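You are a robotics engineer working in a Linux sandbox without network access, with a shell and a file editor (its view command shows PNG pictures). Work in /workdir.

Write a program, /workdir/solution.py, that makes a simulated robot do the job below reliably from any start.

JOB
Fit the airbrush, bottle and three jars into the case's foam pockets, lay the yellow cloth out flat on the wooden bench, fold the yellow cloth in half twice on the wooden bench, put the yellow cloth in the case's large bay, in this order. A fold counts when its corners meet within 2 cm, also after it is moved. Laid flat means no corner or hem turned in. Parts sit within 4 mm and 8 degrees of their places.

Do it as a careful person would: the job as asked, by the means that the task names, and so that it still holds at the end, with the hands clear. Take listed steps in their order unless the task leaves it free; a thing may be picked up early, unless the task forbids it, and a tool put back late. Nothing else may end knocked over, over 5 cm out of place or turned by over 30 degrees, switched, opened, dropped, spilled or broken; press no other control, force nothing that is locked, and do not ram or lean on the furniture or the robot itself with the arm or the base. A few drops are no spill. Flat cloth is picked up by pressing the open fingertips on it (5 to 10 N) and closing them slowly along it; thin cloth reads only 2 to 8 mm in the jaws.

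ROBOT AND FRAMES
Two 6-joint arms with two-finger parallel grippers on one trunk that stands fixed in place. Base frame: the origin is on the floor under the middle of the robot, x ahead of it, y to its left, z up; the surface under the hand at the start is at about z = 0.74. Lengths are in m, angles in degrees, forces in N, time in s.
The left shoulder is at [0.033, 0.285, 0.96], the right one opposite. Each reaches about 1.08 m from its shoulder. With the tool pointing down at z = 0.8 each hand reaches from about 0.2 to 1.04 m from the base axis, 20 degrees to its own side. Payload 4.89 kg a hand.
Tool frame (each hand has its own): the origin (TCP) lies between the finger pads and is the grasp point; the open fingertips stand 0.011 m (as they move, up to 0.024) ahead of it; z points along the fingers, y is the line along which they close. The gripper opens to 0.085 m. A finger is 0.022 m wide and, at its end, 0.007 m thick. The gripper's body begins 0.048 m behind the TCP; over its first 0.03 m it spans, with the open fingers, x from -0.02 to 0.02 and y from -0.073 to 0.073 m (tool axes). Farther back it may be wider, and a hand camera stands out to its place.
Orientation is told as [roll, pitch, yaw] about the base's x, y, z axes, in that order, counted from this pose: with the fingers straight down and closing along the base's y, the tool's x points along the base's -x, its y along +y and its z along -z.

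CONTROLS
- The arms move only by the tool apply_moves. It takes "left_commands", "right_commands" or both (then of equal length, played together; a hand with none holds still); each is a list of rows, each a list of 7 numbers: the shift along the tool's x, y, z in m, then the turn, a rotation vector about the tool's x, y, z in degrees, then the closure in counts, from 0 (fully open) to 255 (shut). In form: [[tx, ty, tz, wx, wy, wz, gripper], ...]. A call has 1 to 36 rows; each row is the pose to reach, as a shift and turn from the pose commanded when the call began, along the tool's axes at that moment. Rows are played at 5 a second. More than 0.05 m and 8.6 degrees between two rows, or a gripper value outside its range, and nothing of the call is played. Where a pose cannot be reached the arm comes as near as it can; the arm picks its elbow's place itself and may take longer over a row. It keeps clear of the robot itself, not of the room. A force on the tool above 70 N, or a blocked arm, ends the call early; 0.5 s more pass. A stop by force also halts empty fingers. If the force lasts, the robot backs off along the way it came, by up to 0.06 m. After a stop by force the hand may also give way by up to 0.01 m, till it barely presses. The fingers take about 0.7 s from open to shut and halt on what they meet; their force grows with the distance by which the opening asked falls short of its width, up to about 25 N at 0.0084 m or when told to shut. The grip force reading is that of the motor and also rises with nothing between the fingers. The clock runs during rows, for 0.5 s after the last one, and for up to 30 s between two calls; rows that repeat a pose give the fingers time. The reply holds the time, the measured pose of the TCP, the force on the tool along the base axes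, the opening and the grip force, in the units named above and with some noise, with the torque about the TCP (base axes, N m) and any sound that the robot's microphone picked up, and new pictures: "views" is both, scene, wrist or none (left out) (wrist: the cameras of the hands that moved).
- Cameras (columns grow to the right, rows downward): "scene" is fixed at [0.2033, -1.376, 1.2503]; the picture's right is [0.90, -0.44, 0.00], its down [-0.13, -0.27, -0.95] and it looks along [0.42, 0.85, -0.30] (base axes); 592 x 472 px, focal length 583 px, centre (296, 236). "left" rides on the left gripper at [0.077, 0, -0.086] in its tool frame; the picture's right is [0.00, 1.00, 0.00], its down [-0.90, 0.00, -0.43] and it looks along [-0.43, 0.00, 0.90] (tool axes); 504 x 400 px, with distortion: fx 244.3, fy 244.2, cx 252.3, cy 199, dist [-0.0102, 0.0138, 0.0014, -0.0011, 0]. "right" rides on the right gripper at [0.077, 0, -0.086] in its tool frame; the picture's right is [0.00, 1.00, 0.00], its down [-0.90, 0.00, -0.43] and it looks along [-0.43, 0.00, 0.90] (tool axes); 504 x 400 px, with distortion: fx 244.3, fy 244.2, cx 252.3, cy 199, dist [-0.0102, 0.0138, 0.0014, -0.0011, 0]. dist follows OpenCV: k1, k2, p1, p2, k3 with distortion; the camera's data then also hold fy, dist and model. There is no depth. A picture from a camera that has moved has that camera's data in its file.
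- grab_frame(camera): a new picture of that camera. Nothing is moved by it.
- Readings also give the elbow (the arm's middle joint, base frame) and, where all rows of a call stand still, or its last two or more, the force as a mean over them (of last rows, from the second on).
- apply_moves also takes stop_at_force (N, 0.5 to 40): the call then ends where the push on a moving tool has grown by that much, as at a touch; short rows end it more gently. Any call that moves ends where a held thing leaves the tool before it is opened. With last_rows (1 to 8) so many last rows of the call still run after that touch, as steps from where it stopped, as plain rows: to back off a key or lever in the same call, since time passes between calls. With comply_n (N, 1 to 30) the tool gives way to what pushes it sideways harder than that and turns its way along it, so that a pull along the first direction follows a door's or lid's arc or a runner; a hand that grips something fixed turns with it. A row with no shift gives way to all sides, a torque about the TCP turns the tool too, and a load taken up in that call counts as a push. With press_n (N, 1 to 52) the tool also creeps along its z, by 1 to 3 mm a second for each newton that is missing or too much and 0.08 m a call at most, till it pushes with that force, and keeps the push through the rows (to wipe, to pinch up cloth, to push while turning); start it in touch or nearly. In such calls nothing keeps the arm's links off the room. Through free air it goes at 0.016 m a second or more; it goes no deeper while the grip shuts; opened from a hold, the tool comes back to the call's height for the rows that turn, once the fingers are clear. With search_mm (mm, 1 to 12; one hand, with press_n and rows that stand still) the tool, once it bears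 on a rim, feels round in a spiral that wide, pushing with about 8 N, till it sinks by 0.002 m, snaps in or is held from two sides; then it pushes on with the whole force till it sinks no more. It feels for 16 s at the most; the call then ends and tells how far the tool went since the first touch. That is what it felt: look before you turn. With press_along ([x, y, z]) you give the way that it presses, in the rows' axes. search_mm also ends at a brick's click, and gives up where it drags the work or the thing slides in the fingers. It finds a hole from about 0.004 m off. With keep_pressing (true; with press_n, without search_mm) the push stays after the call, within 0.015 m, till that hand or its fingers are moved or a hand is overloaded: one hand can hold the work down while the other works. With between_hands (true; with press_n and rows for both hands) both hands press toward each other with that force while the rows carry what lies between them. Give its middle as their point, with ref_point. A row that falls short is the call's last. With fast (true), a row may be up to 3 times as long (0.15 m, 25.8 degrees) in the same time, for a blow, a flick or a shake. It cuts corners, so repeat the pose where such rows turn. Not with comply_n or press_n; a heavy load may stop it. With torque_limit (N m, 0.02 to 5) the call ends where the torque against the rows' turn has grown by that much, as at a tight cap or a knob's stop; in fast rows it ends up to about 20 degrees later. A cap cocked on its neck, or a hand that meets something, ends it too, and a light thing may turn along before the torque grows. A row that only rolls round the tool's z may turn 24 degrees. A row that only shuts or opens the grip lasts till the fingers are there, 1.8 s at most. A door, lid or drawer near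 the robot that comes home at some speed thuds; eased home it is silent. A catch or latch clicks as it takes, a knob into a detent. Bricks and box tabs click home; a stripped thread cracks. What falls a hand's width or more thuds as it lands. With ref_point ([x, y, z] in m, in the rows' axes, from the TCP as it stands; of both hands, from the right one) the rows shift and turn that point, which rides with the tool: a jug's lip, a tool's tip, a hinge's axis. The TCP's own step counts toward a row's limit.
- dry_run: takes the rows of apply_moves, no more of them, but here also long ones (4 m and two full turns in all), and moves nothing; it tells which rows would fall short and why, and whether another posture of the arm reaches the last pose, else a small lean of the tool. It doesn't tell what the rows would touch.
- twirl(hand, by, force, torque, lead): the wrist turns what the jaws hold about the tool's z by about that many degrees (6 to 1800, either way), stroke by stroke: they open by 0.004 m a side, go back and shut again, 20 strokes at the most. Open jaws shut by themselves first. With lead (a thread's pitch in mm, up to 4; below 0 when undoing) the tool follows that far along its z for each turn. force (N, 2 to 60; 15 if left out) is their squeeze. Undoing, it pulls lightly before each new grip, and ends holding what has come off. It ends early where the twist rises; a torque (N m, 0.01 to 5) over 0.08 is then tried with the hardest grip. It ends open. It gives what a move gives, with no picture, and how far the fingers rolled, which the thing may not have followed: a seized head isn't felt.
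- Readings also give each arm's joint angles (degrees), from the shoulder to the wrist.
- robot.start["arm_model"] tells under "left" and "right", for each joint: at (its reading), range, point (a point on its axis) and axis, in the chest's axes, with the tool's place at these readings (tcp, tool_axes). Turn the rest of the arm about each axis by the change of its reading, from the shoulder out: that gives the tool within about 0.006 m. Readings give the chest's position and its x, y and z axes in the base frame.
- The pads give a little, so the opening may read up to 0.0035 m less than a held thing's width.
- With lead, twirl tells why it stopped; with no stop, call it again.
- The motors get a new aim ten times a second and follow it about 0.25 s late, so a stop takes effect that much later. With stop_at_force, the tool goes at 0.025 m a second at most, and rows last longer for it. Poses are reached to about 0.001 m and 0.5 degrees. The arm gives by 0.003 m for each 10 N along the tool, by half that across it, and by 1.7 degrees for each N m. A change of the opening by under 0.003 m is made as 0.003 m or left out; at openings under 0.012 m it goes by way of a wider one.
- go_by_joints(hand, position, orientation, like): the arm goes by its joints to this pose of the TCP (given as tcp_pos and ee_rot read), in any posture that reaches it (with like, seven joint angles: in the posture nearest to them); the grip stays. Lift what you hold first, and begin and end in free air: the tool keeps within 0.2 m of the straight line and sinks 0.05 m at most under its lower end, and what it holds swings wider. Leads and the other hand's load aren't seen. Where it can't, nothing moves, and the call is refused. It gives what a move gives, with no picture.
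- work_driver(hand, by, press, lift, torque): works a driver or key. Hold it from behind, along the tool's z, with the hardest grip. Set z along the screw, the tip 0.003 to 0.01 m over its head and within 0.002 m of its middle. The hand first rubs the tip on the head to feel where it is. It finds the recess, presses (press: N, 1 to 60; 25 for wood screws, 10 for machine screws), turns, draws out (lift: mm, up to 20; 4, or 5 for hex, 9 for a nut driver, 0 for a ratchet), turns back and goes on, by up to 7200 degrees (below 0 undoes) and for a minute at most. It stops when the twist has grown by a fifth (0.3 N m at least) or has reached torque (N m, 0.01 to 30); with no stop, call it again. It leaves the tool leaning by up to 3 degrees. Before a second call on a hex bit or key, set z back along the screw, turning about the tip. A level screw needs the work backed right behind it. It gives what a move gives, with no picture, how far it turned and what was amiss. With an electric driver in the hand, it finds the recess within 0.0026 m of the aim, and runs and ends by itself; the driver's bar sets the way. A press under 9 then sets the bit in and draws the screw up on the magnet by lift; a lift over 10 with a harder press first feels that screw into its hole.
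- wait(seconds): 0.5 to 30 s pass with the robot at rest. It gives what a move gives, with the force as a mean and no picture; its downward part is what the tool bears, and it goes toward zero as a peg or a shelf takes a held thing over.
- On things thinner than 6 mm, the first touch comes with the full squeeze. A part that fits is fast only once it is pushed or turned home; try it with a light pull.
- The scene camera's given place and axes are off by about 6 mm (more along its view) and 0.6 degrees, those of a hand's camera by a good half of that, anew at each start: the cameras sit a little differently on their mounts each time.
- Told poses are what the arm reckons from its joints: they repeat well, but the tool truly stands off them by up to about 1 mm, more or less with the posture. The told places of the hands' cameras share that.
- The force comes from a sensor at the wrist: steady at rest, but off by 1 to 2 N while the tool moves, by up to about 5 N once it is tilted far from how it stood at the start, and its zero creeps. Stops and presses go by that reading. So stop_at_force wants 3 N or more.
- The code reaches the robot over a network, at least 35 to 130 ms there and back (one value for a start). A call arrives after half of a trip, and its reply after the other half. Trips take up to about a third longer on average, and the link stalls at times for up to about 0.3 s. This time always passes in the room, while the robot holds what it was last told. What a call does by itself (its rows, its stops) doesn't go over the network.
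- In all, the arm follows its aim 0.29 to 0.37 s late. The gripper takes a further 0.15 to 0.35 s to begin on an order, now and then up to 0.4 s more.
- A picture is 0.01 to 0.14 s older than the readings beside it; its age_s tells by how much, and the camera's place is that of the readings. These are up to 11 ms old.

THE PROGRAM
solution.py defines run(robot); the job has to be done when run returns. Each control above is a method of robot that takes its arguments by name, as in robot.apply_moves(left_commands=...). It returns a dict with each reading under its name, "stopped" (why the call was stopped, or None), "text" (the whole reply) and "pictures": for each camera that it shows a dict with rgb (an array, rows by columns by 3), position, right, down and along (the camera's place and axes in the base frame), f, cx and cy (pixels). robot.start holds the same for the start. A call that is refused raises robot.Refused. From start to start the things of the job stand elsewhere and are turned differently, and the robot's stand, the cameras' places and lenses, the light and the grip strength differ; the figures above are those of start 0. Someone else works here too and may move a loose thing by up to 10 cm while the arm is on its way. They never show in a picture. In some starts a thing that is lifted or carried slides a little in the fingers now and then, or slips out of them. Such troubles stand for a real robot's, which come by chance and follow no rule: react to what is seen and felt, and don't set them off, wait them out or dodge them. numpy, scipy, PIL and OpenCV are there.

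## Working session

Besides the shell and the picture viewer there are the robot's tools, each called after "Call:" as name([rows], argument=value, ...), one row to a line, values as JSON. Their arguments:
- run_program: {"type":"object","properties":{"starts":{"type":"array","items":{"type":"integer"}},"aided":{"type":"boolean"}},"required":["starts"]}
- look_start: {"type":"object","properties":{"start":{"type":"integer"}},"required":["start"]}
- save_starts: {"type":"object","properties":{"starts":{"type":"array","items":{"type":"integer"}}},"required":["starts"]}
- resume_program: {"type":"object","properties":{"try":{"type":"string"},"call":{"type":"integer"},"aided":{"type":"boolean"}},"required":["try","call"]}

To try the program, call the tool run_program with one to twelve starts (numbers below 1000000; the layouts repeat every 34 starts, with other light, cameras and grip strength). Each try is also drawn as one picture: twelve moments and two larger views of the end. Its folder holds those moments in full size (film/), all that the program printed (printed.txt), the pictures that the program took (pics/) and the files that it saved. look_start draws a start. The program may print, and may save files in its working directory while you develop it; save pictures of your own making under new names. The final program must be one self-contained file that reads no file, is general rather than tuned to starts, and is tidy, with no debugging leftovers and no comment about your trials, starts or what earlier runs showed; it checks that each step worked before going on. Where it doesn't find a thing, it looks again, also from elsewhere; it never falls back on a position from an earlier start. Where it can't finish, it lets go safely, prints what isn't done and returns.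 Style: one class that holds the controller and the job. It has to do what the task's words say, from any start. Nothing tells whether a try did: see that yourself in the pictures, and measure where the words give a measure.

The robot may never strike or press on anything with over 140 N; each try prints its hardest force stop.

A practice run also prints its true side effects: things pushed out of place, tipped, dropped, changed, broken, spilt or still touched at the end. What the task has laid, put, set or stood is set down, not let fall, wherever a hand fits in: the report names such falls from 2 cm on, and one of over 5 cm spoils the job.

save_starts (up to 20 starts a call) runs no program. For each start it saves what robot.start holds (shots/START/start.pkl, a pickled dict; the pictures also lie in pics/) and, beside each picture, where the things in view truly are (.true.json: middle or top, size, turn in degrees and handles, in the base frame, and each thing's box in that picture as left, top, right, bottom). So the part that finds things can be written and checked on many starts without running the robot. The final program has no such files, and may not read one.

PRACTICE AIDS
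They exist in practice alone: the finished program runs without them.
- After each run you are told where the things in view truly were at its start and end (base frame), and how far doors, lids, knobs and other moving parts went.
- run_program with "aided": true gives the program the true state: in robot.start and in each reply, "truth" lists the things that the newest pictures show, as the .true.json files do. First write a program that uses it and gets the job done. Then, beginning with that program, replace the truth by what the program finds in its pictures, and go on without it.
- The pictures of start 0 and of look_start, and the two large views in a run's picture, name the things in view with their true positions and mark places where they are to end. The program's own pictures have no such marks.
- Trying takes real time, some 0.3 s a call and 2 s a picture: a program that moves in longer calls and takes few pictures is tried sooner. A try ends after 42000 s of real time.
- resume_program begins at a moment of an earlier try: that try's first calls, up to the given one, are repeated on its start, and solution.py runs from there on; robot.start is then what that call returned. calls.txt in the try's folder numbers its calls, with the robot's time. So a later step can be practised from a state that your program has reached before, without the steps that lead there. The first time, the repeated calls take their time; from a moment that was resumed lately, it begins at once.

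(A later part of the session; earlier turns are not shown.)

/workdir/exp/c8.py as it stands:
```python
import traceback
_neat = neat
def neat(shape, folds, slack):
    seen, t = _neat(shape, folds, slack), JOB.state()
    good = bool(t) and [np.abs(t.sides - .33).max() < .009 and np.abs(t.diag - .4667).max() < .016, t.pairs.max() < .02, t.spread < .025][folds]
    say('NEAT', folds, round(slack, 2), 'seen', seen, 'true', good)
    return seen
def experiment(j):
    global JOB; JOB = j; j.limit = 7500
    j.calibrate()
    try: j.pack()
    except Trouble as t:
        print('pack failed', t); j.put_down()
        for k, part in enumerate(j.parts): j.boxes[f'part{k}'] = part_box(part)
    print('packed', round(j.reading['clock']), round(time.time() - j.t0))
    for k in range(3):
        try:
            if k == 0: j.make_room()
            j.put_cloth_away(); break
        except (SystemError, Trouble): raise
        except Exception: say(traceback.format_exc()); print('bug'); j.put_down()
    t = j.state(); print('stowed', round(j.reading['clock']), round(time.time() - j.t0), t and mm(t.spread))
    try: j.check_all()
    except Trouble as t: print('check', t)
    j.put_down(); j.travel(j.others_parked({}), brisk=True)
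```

View /workdir/v/a.png

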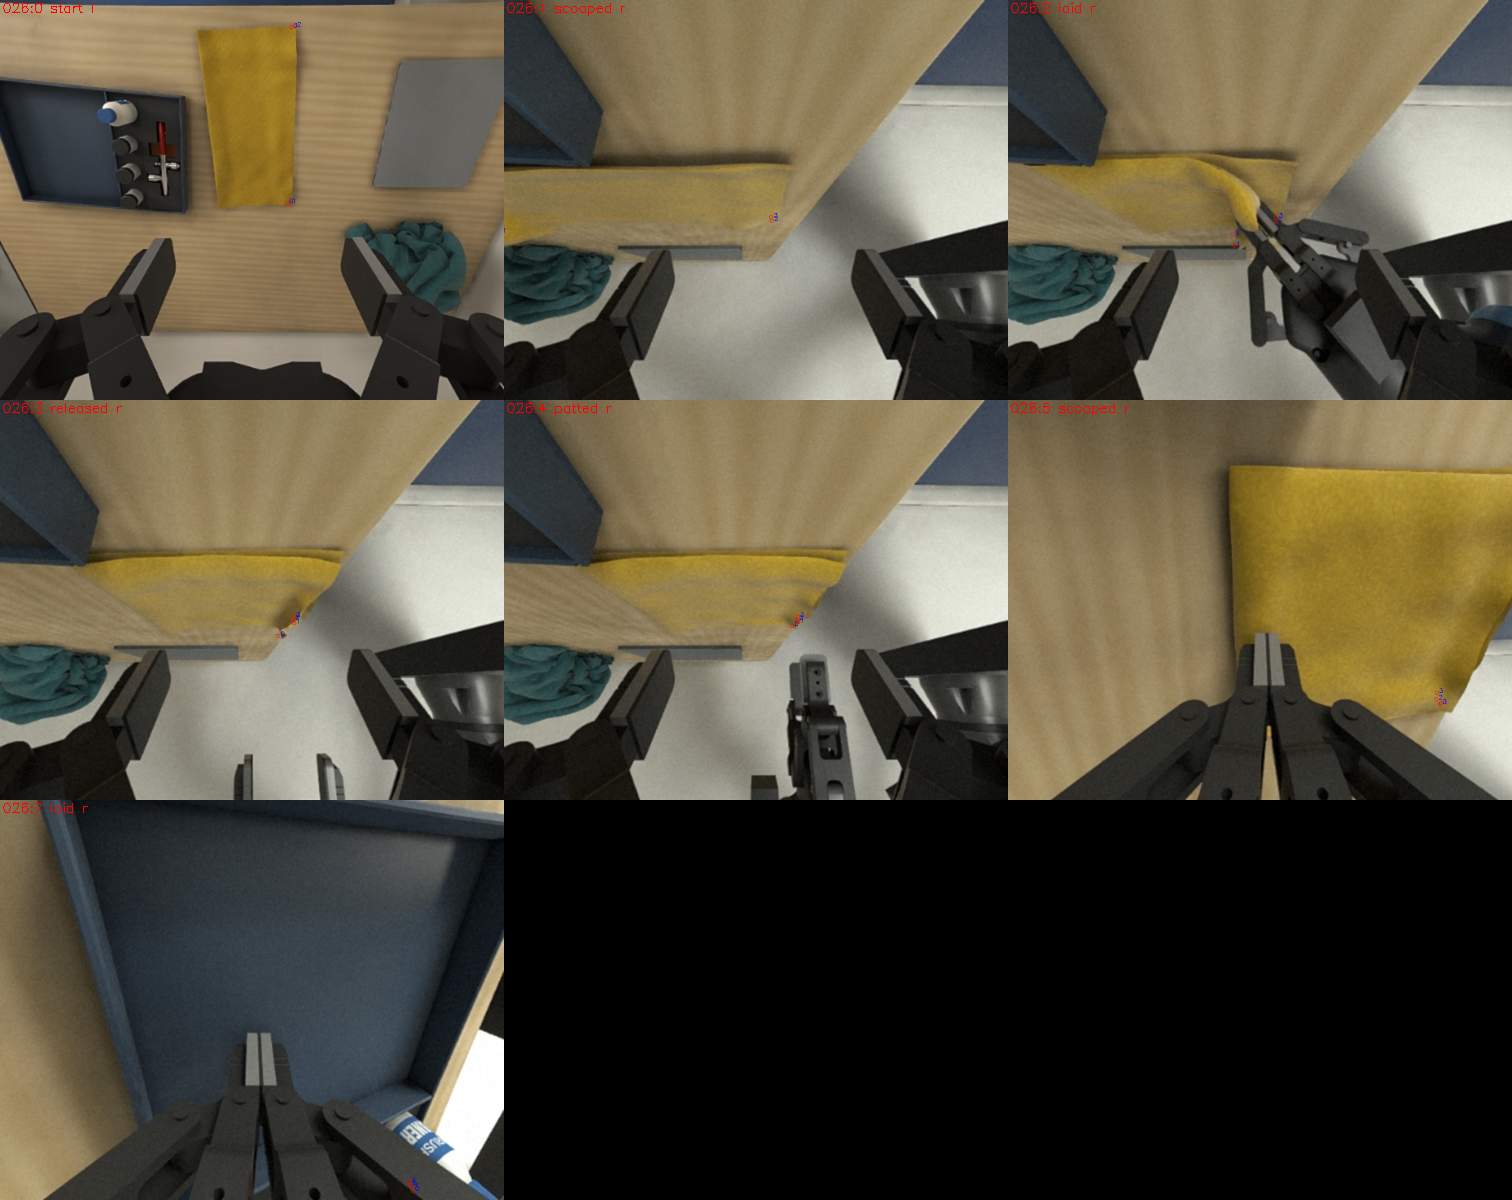

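```bash
cd /workdir && ls && wc -l src/*.py exp/r3.py exp/c8.py && cat exp/r3.py
```

```text
exp
pics
runs
shots
solution.py
src
start0
tools
v
   155 src/00_head.py
    41 src/05_camera.py
   105 src/06_colour.py
    81 src/07_edges.py
   109 src/08_things.py
   224 src/09_parts.py
   158 src/09_shape.py
    27 src/10_class.py
    98 src/20_arm.py
   161 src/30_motion.py
   109 src/40_look.py
   323 src/50_pack.py
    61 src/60_space.py
   134 src/70_air.py
   190 src/75_lay.py
   287 src/80_cloth.py
   155 src/dev.py
    75 exp/r3.py
    25 exp/c8.py
  2518 total

def restore(j, run='025_start41'):
    f = open(f'/workdir/runs/{run}/log2.pkl', 'rb'); L = []
    try:
        while 1: L.append(pickle.load(f))
    except EOFError: pass
    T = {}
    for e in L[:89]:
        if e['wood'] is not None: j.wood[e['cam']] = e['wood']; j.mount[e['cam']] = e['mount']
        T.update({o['name']: o for o in e['truth'] or []})
    b = T['wooden bench']['top']; j.bench = Record(near=b[0] - .395, far=b[0] + .395, left=b[1] + .595, right=b[1] - .595)
    o = T['airbrush case']; j.case = at_height(o['centre'], .74), turn(UP, o['yaw']); j.boxes = {'case': box_at(j.case[0], o['yaw'], CASE_SIZE, .74 + CASE_SIZE[2])}
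    o = T['airbrush board']; j.boxes['board'] = box_at(o['centre'], o['yaw'], BOARD_SIZE, .748); j.boxes['shirt'] = box_at([b[0] + .11, b[1] + .387], 0, [.25, .26], .792, .1)
    j.packed = set(range(5)); j.note_packed(); j.cloth_at = at_height(T['yellow cloth']['centre'], .74); j.why = 'fold'; j.T = list(T.values())
def peek(j, point, course, hand='right', high=.085):
    best = None
    for swing, pitch, far in itertools.product((0, -15, 15, -30, -45), (-45, -35), (.3, .34)):
        R = tool(0, pitch, course + swing); p = at_height(point, .74 + high) - far * toward(course + swing) - R @ CAMERA_PLACE
        if j.room(hand, p, R) > .008: best = p, R; break
    j.holding = hand; j.travel({hand: best}, brisk=True, opening=FULL_OPENING)
def snap(j, tag, cam='right'):
    j.look(cam, tag); C = j.corners()
    if C is not None: print(tag, '%.0f' % (1000 * j.state().spread), mm(C - [*C.mean(0)[:2], .74]).round().astype(int).tolist() if j.state().spread < .09 else '', C.mean(0)[:2].round(3))
def strip(j):
    C = j.corners(); k = np.argsort(C[:, 0]); a = unit((C[k[2:]].mean(0) - C[k[:2]].mean(0)) * [1, 1, 0]); b = np.cross(UP, a); b *= np.sign(b @ (j.cloth_at - C.mean(0)))
    return at_height(C.mean(0), 0) + .083 * b, a, b
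def roomy(j, hand, cands):
    return max(cands, key=lambda rows: j.leeway({hand: rows}))
def scoop1(j, hand, pin, out, layers, k=0):
    st = j.stands({hand: pin}, out, layers.opening)[k]; Job.scoop(j, st, out, layers); print('w', mm(j.opening(hand))); return st
def flip(j, d=.036, gap=.008, across=0, lean=40, short=.004, force=10, thick=.002, most=8, hand='left', k=0, pics=True, wide=.05, low=.011, arc=.6, speed=.13):
    S, a, b = strip(j); way = -a; half = .167; j.way, j.b, j.S = way, b, S
    st = scoop1(j, hand, S + (d - half) * way + across * b, -way, Record(inset=d, opening=d + gap, thick=thick, lean=most, force=force, held=0), k)
    if pics: j.look('right', 'scooped'); j.rel('scooped', hand)
    r = half - d - short
    j.through([j.edge_poses(moved(st, r * (1 - np.cos(t)) * way), way, low + arc * r * np.sin(t), np.interp(t, [0, np.pi], [-most, lean])) for t in np.linspace(0, np.pi, 7)[1:]], speed=speed)
    if pics: j.look('right', 'laid'); j.rel('laid', hand)
    Job.release(j, [hand], way, wide); j.cloth_at = S + .083 * way; snap(j, 'released')
def pat(j, ins=(.047,), wide=.066, force=6, rows=6, hand='left', tag='patted'):
    way, b = j.way, j.b; C = j.corners(); low = C[np.argsort(C[:, 2])[:2]].mean(0) * [1, 1, 0]
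    for i in ins:
        p = low + i * b - .008 * way
        R = j.grip_choices({hand: (p, b)}, wide)[0][hand][1]; z = j.ground(p) + finger_reach(wide) + .005
        j.come({hand: (at_height(p - .027 * way, z + .03), R)}, wide)
        j.move({hand: [(at_height(p - .025 * way, z + .02), R), (at_height(p, z + .002), R)]}, speed=.04)
        j.play({hand: [j.pose(hand)] * rows}, press_n=force); j.shift([hand], .05 * UP, speed=.08)
    snap(j, tag)
def stow(j, side='spine', d=.04, gap=.012, thick=.003, most=7, force=10, lean=25, hand='right', front=.016, over=.005, wide=.05, across=0, pics=True):
    j.holding = None; j.rise(HANDS); j.travel({'left': j.park('left'), 'right': (np.array([.5, -.1, .95]), tool(yaw=40))}, brisk=True)
    mid = j.S + .083 * j.way; way = {'spine': -j.way, 'hem': j.way}[side]; half = .085; depth = 2 * half - d
    layers = Record(inset=d, opening=d + gap, thick=thick, lean=most, force=force, held=0)
    bay = j.case[0] + j.case[1] @ BAY_MIDDLE; high = .06 + depth + .04; found = []
    up = [(-.3 * depth, .7 * depth), (-.7 * depth, depth), (-.7 * depth, high)]
    down = [(-depth - .085, high, 0), (-depth - .085, depth + .035, 0), (-depth - .05, depth + over, 0), (-depth, depth - .012, 0), (-.02, .024, lean), (0, .014, lean)]
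    for quarter in (0, 2):
        swing = wrap(heading(j.case[1][:, 0]) + 90 * quarter - heading(way)); frame = turn(UP, swing); out = frame @ way
        end = bay + (BAY_SIZE[0] / 2 - front - d) * out + frame @ (across * j.b)
        for st in j.stands({hand: mid + (half - d) * way + across * j.b}, way, layers.opening):
            peel = [j.edge_poses(moved(st, x * way), way, z, 0) for x, z in up]
            lay = [{hand: on_edge(end + x * out + z * UP, frame @ st[hand][1], out, l)} for x, z, l in down]
            room = j.leeway(per_hand(peel + lay))
            if room > .003: found.append((abs(swing), st, peel, lay, out))
    _, st, peel, lay, out = min(found, key=lambda e: e[0])
    Job.scoop(j, st, way, layers); print('w', mm(j.opening(hand))); snap(j, 'scooped', hand)
    j.through(peel, speed=.12)
    if pics: snap(j, 'hanging', 'scene')
    j.through(lay[:2], speed=.13, turn_speed=30); j.through(lay[2:], speed=.1)
    if pics: snap(j, 'laid', hand)
    Job.release(j, [hand], out, wide); j.cloth_at = at_height(bay, .74)
    sh = Job.see_cloth(j, .28, 1); bx = bounds(sh); C = j.corners()
    print('stowed %.0f' % (1000 * j.state().spread), mm((C - [*C.mean(0)[:2], .74]) @ turn(UP, heading(out))).round().astype(int).tolist(), mm(bx.size).round(), 'ex', mm(bx.excess), 'lack', mm(bx.lack), j.in_bay(sh), mm((bx.middle - bay) @ j.case[1])[:2])
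def experiment(j):
    q = open('/workdir/exp/queue.txt').read().strip().split('\n'); open('/workdir/exp/queue.txt', 'w').write('\n'.join(q[1:]))
    j.limit = 1500; restore(j); print(q[0]); j.look('left', 'start'); S, a, b = strip(j)
    peek(j, S - .14 * a - .083 * b, heading(-b)); exec(q[0], globals(), dict(j=j)); print('real', round(time.time() - j.t0))
```

```bash
cd /workdir && cat src/80_cloth.py
```

```text
    # ------------------------------------------------------------------ laying the cloth out flat

    def bite(self, shape):
        """Takes the cloth by a lobe of it and lifts it; gives the hand."""
        inner = shape.inner[::37]
        depth = np.linalg.norm(inner[:, None] - shape.rim[::5], axis=2).min(axis=1)
        merit = np.linalg.norm(inner - shape.middle, axis=1) - 3 * np.maximum(0.028 - depth, 0) + np.minimum(self.free(inner, 0.02), 0.06)
        for point in self.bitten[-3:] + [tip.p for tip in tips(shape) if roughness(tip) < 0.012]:
            merit -= 0.08 * (np.linalg.norm(inner - point, axis=1) < 0.05)
        order = np.argsort(-merit)
        for uneven, p in [*itertools.product((0.001, 0.009), inner[order[:40:2]]), *itertools.product((0.009,), inner[order[40::2]])]:
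            for hand in sorted(HANDS, key=lambda hand: abs(norm(p - self.arms[hand].base) - 0.6)):
                for grips in self.grip_choices({hand: (p, np.cross(UP, unit(p - shape.middle)))}, 0.06, uneven):
                    self.bitten.append(p)
                    if not self.pinch(grips, 0.06, 7):
                        raise Trouble("the jaws missed the cloth")
                    self.move({hand: [self.within_arms({hand: lifted(grips[hand], 0.26)})[hand]]})
                    return hand
        raise Trouble("the cloth is out of reach")

    def open_out(self, shape):
        """Lays the crumpled cloth down as a triangle, keeps one end in hand, and spreads it by that end and a free corner."""
        self.find_diagonal(self.bite(shape))
        grips = {hand: self.pose(hand) for hand in HANDS}
        outline = rim_of([(0.02, 0.235), (0.02, -0.235), (-0.25, -0.05), (-0.25, 0.05)])
        lay = next(filter(self.can_lay, self.lays([(grips, 0), (grips, 180)], outline, 0.22, final=False)), None)
        if lay is None:
            raise Trouble("there is no room to lay the cloth down")
        self.drag(lay)
        apex = lay.end - 0.22 * toward(lay.out)
        hand = min(HANDS, key=lambda hand: abs(norm((apex - self.arms[hand].base)[:2]) - 0.6))
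        self.holding = OTHER[hand]
        self.release([hand], toward(lay.out))
        held = Record(p=at_height(self.pose(self.holding)[0], 0))
        for _ in range(3):
            self.cloth_at = (2 * apex + self.pose(hand)[0]) / 3
            shape = self.see_cloth(0.33, looks=1)
            corners = [tip for tip in tips(shape) if 0.21 < norm(tip.p - held.p) < 0.355 and tip.angle > 55]
            if not any(self.spread({hand: tip, self.holding: held}, shape, 0.29) for tip in sorted(corners, key=roughness)):
                break
            if not self.holding:
                return
        raise Trouble("no free corner of the cloth was to be had")

    def best_sides(self, shape, crosswise=False):
        """The sides by which to take the nearly open cloth, the best first: whole hems across from what is amiss."""
        found = sides(shape)
        amiss = lambda side: min([0.06] + [other.fault for other in found if other.inward @ side.inward < -0.7])
        rank = lambda side: side.fault - 0.15 * amiss(side) - 0.002 * side.inward @ self.led + 0.02 * crosswise * abs(side.inward @ self.led)
        return sorted(found, key=rank)

    @staticmethod
    def shared_out(ends):
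        """The ways to share two places out between the hands."""
        return [dict(zip(HANDS, pair)) for pair in sorted((ends, ends[::-1]), key=lambda pair: pair[1].p[1] - pair[0].p[1])
                if unit(pair[0].p - pair[1].p)[1] > -0.3]

    def lay_again(self, shape, fault, crosswise):
        """Spreads the nearly open cloth anew, by a side with no more than some fault; False where none is fit for that."""
        return any(self.spread(corners, shape, 0.27) for side in self.best_sides(shape, crosswise) if side.fault < fault
                   for corners in self.shared_out(side.ends))

    def tug(self, shape, side):
        """Slides the cloth along by one hem, so that pleats and what is tucked under roll out; False where there is no room."""
        line, hem = np.cross(UP, side.inward), (side.middle, turn(UP, heading(-side.inward)))
        on_hem = lambda tip: tip.p + 0.007 * side.inward + 0.036 * line * np.sign(line @ (side.middle - tip.p))
        square, goals = oblong(CLOTH_SIDE, CLOTH_SIDE, CLOTH_SIDE), []
        for pull, drift, swing in itertools.product((0.1, 0.08, 0.06), (0, 0.012, -0.012, 0.024, -0.024), (0, 4, -4, 8, -8)):
            p, R = placed(hem, (np.array([pull, drift, 0]), turn(UP, swing)))
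            gap = self.free(p + square @ R.T).min()
            if gap > -0.02:
                goals.append((min(gap, 0.012) + 0.2 * pull - 0.1 * abs(drift) - 4e-4 * abs(swing), p, R))
        choices = [grips for corners in self.shared_out(side.ends)
                   for grips in self.grip_choices({hand: (on_hem(tip), line) for hand, tip in corners.items()}, 0.04)]
        for (_, *goal), grips in itertools.product(sorted(goals, key=lambda entry: -entry[0]), choices[:2]):
            shifts = {hand: placed(goal, relative(hem, grip))[0] - grip[0] for hand, grip in grips.items()}
            ends = {hand: (p + shifts[hand], R) for hand, (p, R) in grips.items()}
            if self.free(np.array([p for p, _ in ends.values()])).min() > 0.014 and self.leeway(per_hand([ends, moved(ends, 0.1 * UP)])) > 0.004:
                self.touch_down(grips, 0.04, 5)
                self.rub(shifts, (0.04, 0.04), 5, 8)
                self.cloth_at = at_height(placed(goal, ([-CLOTH_SIDE / 2, 0, 0], np.eye(3)))[0], self.top)
                return True
        return False

    def spread(self, corners, shape, depth):
        """Lifts the cloth by two neighbouring corners and lays it out trailing; False where the hands have no room for that."""
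        line = unit(corners["left"].p - corners["right"].p)
        inward = np.cross(UP, line) * np.sign(np.cross(UP, line) @ (shape.middle - corners["left"].p))
        places = {}
        for hand in self.idle():
            along, across = sorted((turn(UP, way) @ -corners[hand].out for way in (45, -45)), key=lambda side: side @ inward)
            places[hand] = corners[hand].p + SIDE_IN * along + (HEM_IN + PINCH / 2) * across, across
        choices = [{**{hand: self.pose(hand) for hand in HANDS}, **grips} for grips in self.grip_choices(places, PINCH)[:2]]
        holds = [({hand: squared(pose, line) for hand, pose in grips.items()}, heading(-inward)) for grips in choices]
        lay = self.plan_spread(holds, depth)
        if lay is None or lay.gap < -0.025:
            return False
        grips = choices[[hold is lay.grips for hold, _ in holds].index(True)]
        if not self.pinch({hand: grips[hand] for hand in places}, PINCH):
            self.unpinch(list(places))
            return True
        self.holding = None
        start = {hand: way[0] for hand, way in self.drag_way(lay).items()}
        onward = ((start["left"][0] + start["right"][0] - grips["left"][0] - grips["right"][0]) / 2 + 0.14 * inward) / 2
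        steps = [self.within_arms({hand: (at_height(p + shift, self.top + z), R) for hand, (p, R) in lay.grips.items()})
                 for shift, z in ((0.08 * inward, 0.17), (onward, depth + 0.03))]
        self.through(steps, speed=0.17)
        self.carry_to(start)
        if len(places) == 1 or norm(corners["left"].p - corners["right"].p) < CLOTH_SIDE - 0.005:
            self.stretch()
        lay.hold = {hand: (unit(p) * (self.span() - 0.0005) / 2, R) for hand, (p, R) in lay.hold.items()}
        self.drag(lay)
        self.led, self.tugs = toward(lay.out), 0
        self.smooth_out(self.led)
        self.cloth_at = lay.end - 0.075 * self.led
        return True

    # ------------------------------------------------------------------ folding and stowing

    def fold_holds(self, shape):
        """Ways to pinch the flat cloth at both ends of a middle line, each with the heading in which to lay it then.

        The half that comes to lie on top creeps forward in laying, so the line is set back by a little."""
        box, holds = bounds(shape), []
        for across in (*box.axes.T[:2], *-box.axes.T[:2]):
            line, half = nearest_side(box, np.cross(UP, across))
            ends = [Record(p=halfway(shape, box.middle + way * (half - FOLD_IN) * line, across) - 0.002 * across) for way in (1, -1)]
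            for pair in self.shared_out(ends):
                choices = self.grip_choices({hand: (end.p, across) for hand, end in pair.items()}, PINCH)
                holds += [(grips, heading(across)) for grips in choices[:1]]
        return holds

    def fold_once(self, shape, spines):
        """Lifts the flat cloth by its middle line and lays it down doubled.

        Like the next two steps, it gives the sides on which the cloth's folds then lie, or None where there is no room."""
        depth = (CLOTH_SIDE - PINCH) / 2
        can_turn = functools.cache(lambda out, *end: self.plan_turn(
            Record(middle=end + (CLOTH_SIDE / 4 - depth) * toward(out), axes=turn(UP, out), size=CLOTH_SIDE * np.array([0.5, 1.04])), toward(out)))
        outline = oblong(depth, depth + 0.052, CLOTH_SIDE + 0.04)
        lays = self.lays(self.fold_holds(shape), outline, depth, slide=0.06, height=0.031, course=90, enough=0.005)
        lay = next((lay for lay in lays if lay.gap > 0 and can_turn(lay.out, *lay.end) and self.can_lay(lay)), None)
        if lay is None:
            return None
        if not self.pinch(lay.grips, PINCH):
            self.unpinch(HANDS)
            return spines
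        self.through([moved(lay.grips, 0.12 * UP), self.within_arms(moved(lay.grips, (depth + 0.03) * UP))], speed=0.12)
        self.drag(lay)
        self.release(HANDS, toward(lay.out))
        return [toward(lay.out)]

    def plan_turn(self, box, spine):
        """The roomiest way to turn one end of the doubled cloth over onto the other; or None.

        The end is laid a little short, since it creeps forward when the folded cloth is picked up."""
        (spine, half_width), found = nearest_side(box, spine), []
        for side, insets, lean in itertools.product((1, -1), itertools.permutations([(0.01, 0.02), (0.127, 0.148)]), (LAYING_LEAN, 15)):
            way, half = nearest_side(box, side * np.cross(UP, spine))
            places = lambda ahead, k: {hand: box.middle + ahead * way + (half_width - inset[k]) * spine for hand, inset in zip(HANDS, insets)}
            gaps = [self.free(np.array([*places(end * (half + 0.018), 0).values()])).min() for end in (-1, 1)]
            radius = half - TWO_LAYERS.inset - 0.004
            for stands in self.stands(places(TWO_LAYERS.inset - half, 0), -way, TWO_LAYERS.opening)[:1]:
                arc = [self.edge_poses(moved(stands, radius * (1 - np.cos(t)) * way), way, 0.011 + 0.6 * radius * np.sin(t),
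                                       np.interp(t, [0, np.pi], [-TWO_LAYERS.lean, lean])) for t in np.linspace(0, np.pi, 7)]
                room = self.leeway(self.with_release(arc, way))
                if room > 0.003 and gaps[0] > 0:
                    ironing = {hand: (p, stands[hand][1]) for hand, p in places(half - 0.056, 1).items()}
                    found.append((min(room, 0.012) + min(gaps[1], 0.01) + 0.001 * lean, Record(stands=stands, way=way, arc=arc[1:], ironing=ironing)))
        return max(found, key=lambda entry: entry[0], default=(0, None))[1]

    def fold_again(self, shape, spines):
        """Scoops up one end of the doubled cloth, turns it over onto the other, and strokes it flat."""
        plan = self.plan_turn(bounds(shape), spines[0])
        if plan is None:
            return None
        if not self.scoop(plan.stands, -plan.way, TWO_LAYERS):
            self.unscoop(plan.stands, -plan.way, TWO_LAYERS)
            return spines
        self.through(plan.arc, speed=0.13)
        self.release(HANDS, plan.way, 0.05)
        self.iron(plan.ironing, plan.way, TWO_LAYERS)
        self.cloth_at = self.cloth_at + CLOTH_SIDE / 4 * plan.way
        return spines + [-plan.way]

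    def plan_stow(self, box, spines):
        """The way to take the folded cloth by its hems and lay it trailing into the bay that turns it least; or None."""
        (way, half), (aside, half_width) = (nearest_side(box, -spine) for spine in spines[::-1])
        pin, depth = (half - FOUR_LAYERS.inset) * way + (half_width - 0.05) * aside, 2 * half - FOUR_LAYERS.inset
        bay = self.case[0] + self.case[1] @ BAY_MIDDLE
        line = np.linspace(box.middle, bay, 20)
        high = max(thing.top for thing in self.boxes.values() if outside(thing, line).min() < 0.14) - self.top + depth + 0.04
        up = [(-0.3 * depth, 0.7 * depth), (-0.7 * depth, depth), (-0.7 * depth, high)]
        down = [(-depth - 0.035, high, 0), (-depth - 0.035, depth + 0.03, 0), (-depth - 0.03, depth + 0.012, 0), (-depth, depth - 0.02, 0),
                (-0.02, 0.024, LAYING_LEAN), (0.0, 0.014, LAYING_LEAN)]
        found = []
        for hand, quarter in itertools.product(HANDS, range(4)):
            swing = wrap(heading(self.case[1][:, 0]) + 90 * quarter - heading(way))
            frame = turn(UP, swing)
            end, out = bay + frame @ (pin + 0.014 * way - 0.005 * aside), frame @ way
            for stands in self.stands({hand: box.middle + pin}, way, FOUR_LAYERS.opening):
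                peel = [self.edge_poses(moved(stands, x * way), way, z, 0) for x, z in up]
                lay = [{hand: on_edge(end + x * out + z * UP, frame @ stands[hand][1], out, lean)} for x, z, lean in down]
                room = self.leeway(self.with_release(peel + lay, out))
                if room > 0.003:
                    found.append((abs(swing) + 200 * (quarter % 2) - 2000 * min(room, 0.012),
                                  Record(stands=stands, way=way, peel=peel, lay=lay, out=out, frame=frame)))
        return min(found, key=lambda entry: entry[0], default=(0, None))[1]

    def stow(self, shape, spines):
        """Scoops the folded cloth up and lays it into the bay."""
        if not self.check_case(self.close_up(self.case[0], self.top + 0.2)):
            self.cloth_at = None
            raise Trouble("the case isn't where it was")
        plan = self.plan_stow(bounds(shape), spines)
        if plan is None:
            return None
        if not self.scoop(plan.stands, plan.way, FOUR_LAYERS):
            self.unscoop(plan.stands, plan.way, FOUR_LAYERS)
            return spines
        self.through(plan.peel, speed=0.12)
        self.keep_hold(plan.stands)
        self.through(plan.lay[:2], speed=0.13, turn_speed=30)
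        self.cloth_at = self.case[0] + self.case[1] @ BAY_MIDDLE
        self.through(plan.lay[2:], speed=0.11)
        self.release(plan.stands, plan.out, 0.05)
        return [plan.frame @ spine for spine in spines]

    def in_bay(self, shape):
        return bool(np.all(np.abs(((shape.rim - self.case[0]) @ self.case[1] - BAY_MIDDLE)[:, :2]) < np.array(BAY_SIZE) / 2 + 0.008))

    def flatten(self, shape, crosswise):
        """One step toward the cloth lying flat: after a lay a tug by the hem that trailed, then one by the best hem, else another lay."""
        share, self.tugs = shape.area / CLOTH_SIDE ** 2, self.tugs + 1
        hems = [side for side in self.best_sides(shape) if side.fault < 0.04]
        trailing = [side for side in hems if side.inward @ self.led > 0.8]
        if trailing and self.tugs == 1 and share > 0.7 and self.tug(shape, trailing[0]):
            return
        if hems and self.tugs <= 2 and share > 0.9 and self.tug(shape, hems[0]):
            return
        if share < 0.58 or not self.lay_again(shape, 0.1 if share > 0.66 else 0.03, crosswise):
            self.open_out(shape)

    def put_cloth_away(self):
        """Takes the cloth on, step by step, from whatever state it is seen in."""
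        spines = []
        for step in range(CLOTH_STEPS):
            try:
                if self.cloth_at is None:
                    self.survey()
                    self.note_packed()
                    if self.cloth_at is None:
                        break
                shape = self.see_cloth(0.3 if len(spines) == 2 else 0.41)
                slack, after = 1 + 0.06 * max(step - STRICT_STEPS, 0), None
                if neat(shape, len(spines), slack):
                    if len(spines) == 2 and self.in_bay(shape):
                        return
                    if spines or self.free(shape.rim).min() > -0.008 * slack ** 2:
                        after = (self.fold_once, self.fold_again, self.stow)[len(spines)](shape, spines)
                spines = after or []
                if after is None:
                    self.flatten(shape, crosswise=step > 8)
            except Trouble as trouble:
                print("trying again:", trouble)
                self.put_down()
        raise Trouble("the cloth isn't folded in the bay")

    def check_all(self):
        """Looks whether the parts are still in their pockets, and fits in again what isn't."""
        self.boxes = {name: box for name, box in self.boxes.items() if name not in self.packed}
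        if not self.check_pockets(range(len(PLACES))):
            self.pack()

    def run(self):
        steps = [("finding the way round", self.calibrate), ("fitting the parts into their pockets", self.pack),
                 ("making room on the bench", self.make_room), ("laying out, folding and stowing the cloth", self.put_cloth_away),
                 ("the last check of the pockets", self.check_all)]
        try:
            while steps:
                steps[0][1]()
                steps.pop(0)
        except (Trouble, self.robot.Refused) as trouble:
            print(f"stopped, since {trouble}; not done:", ", ".join(name for name, _ in steps))
        self.put_down()
        self.travel(self.others_parked({}), brisk=True)
```

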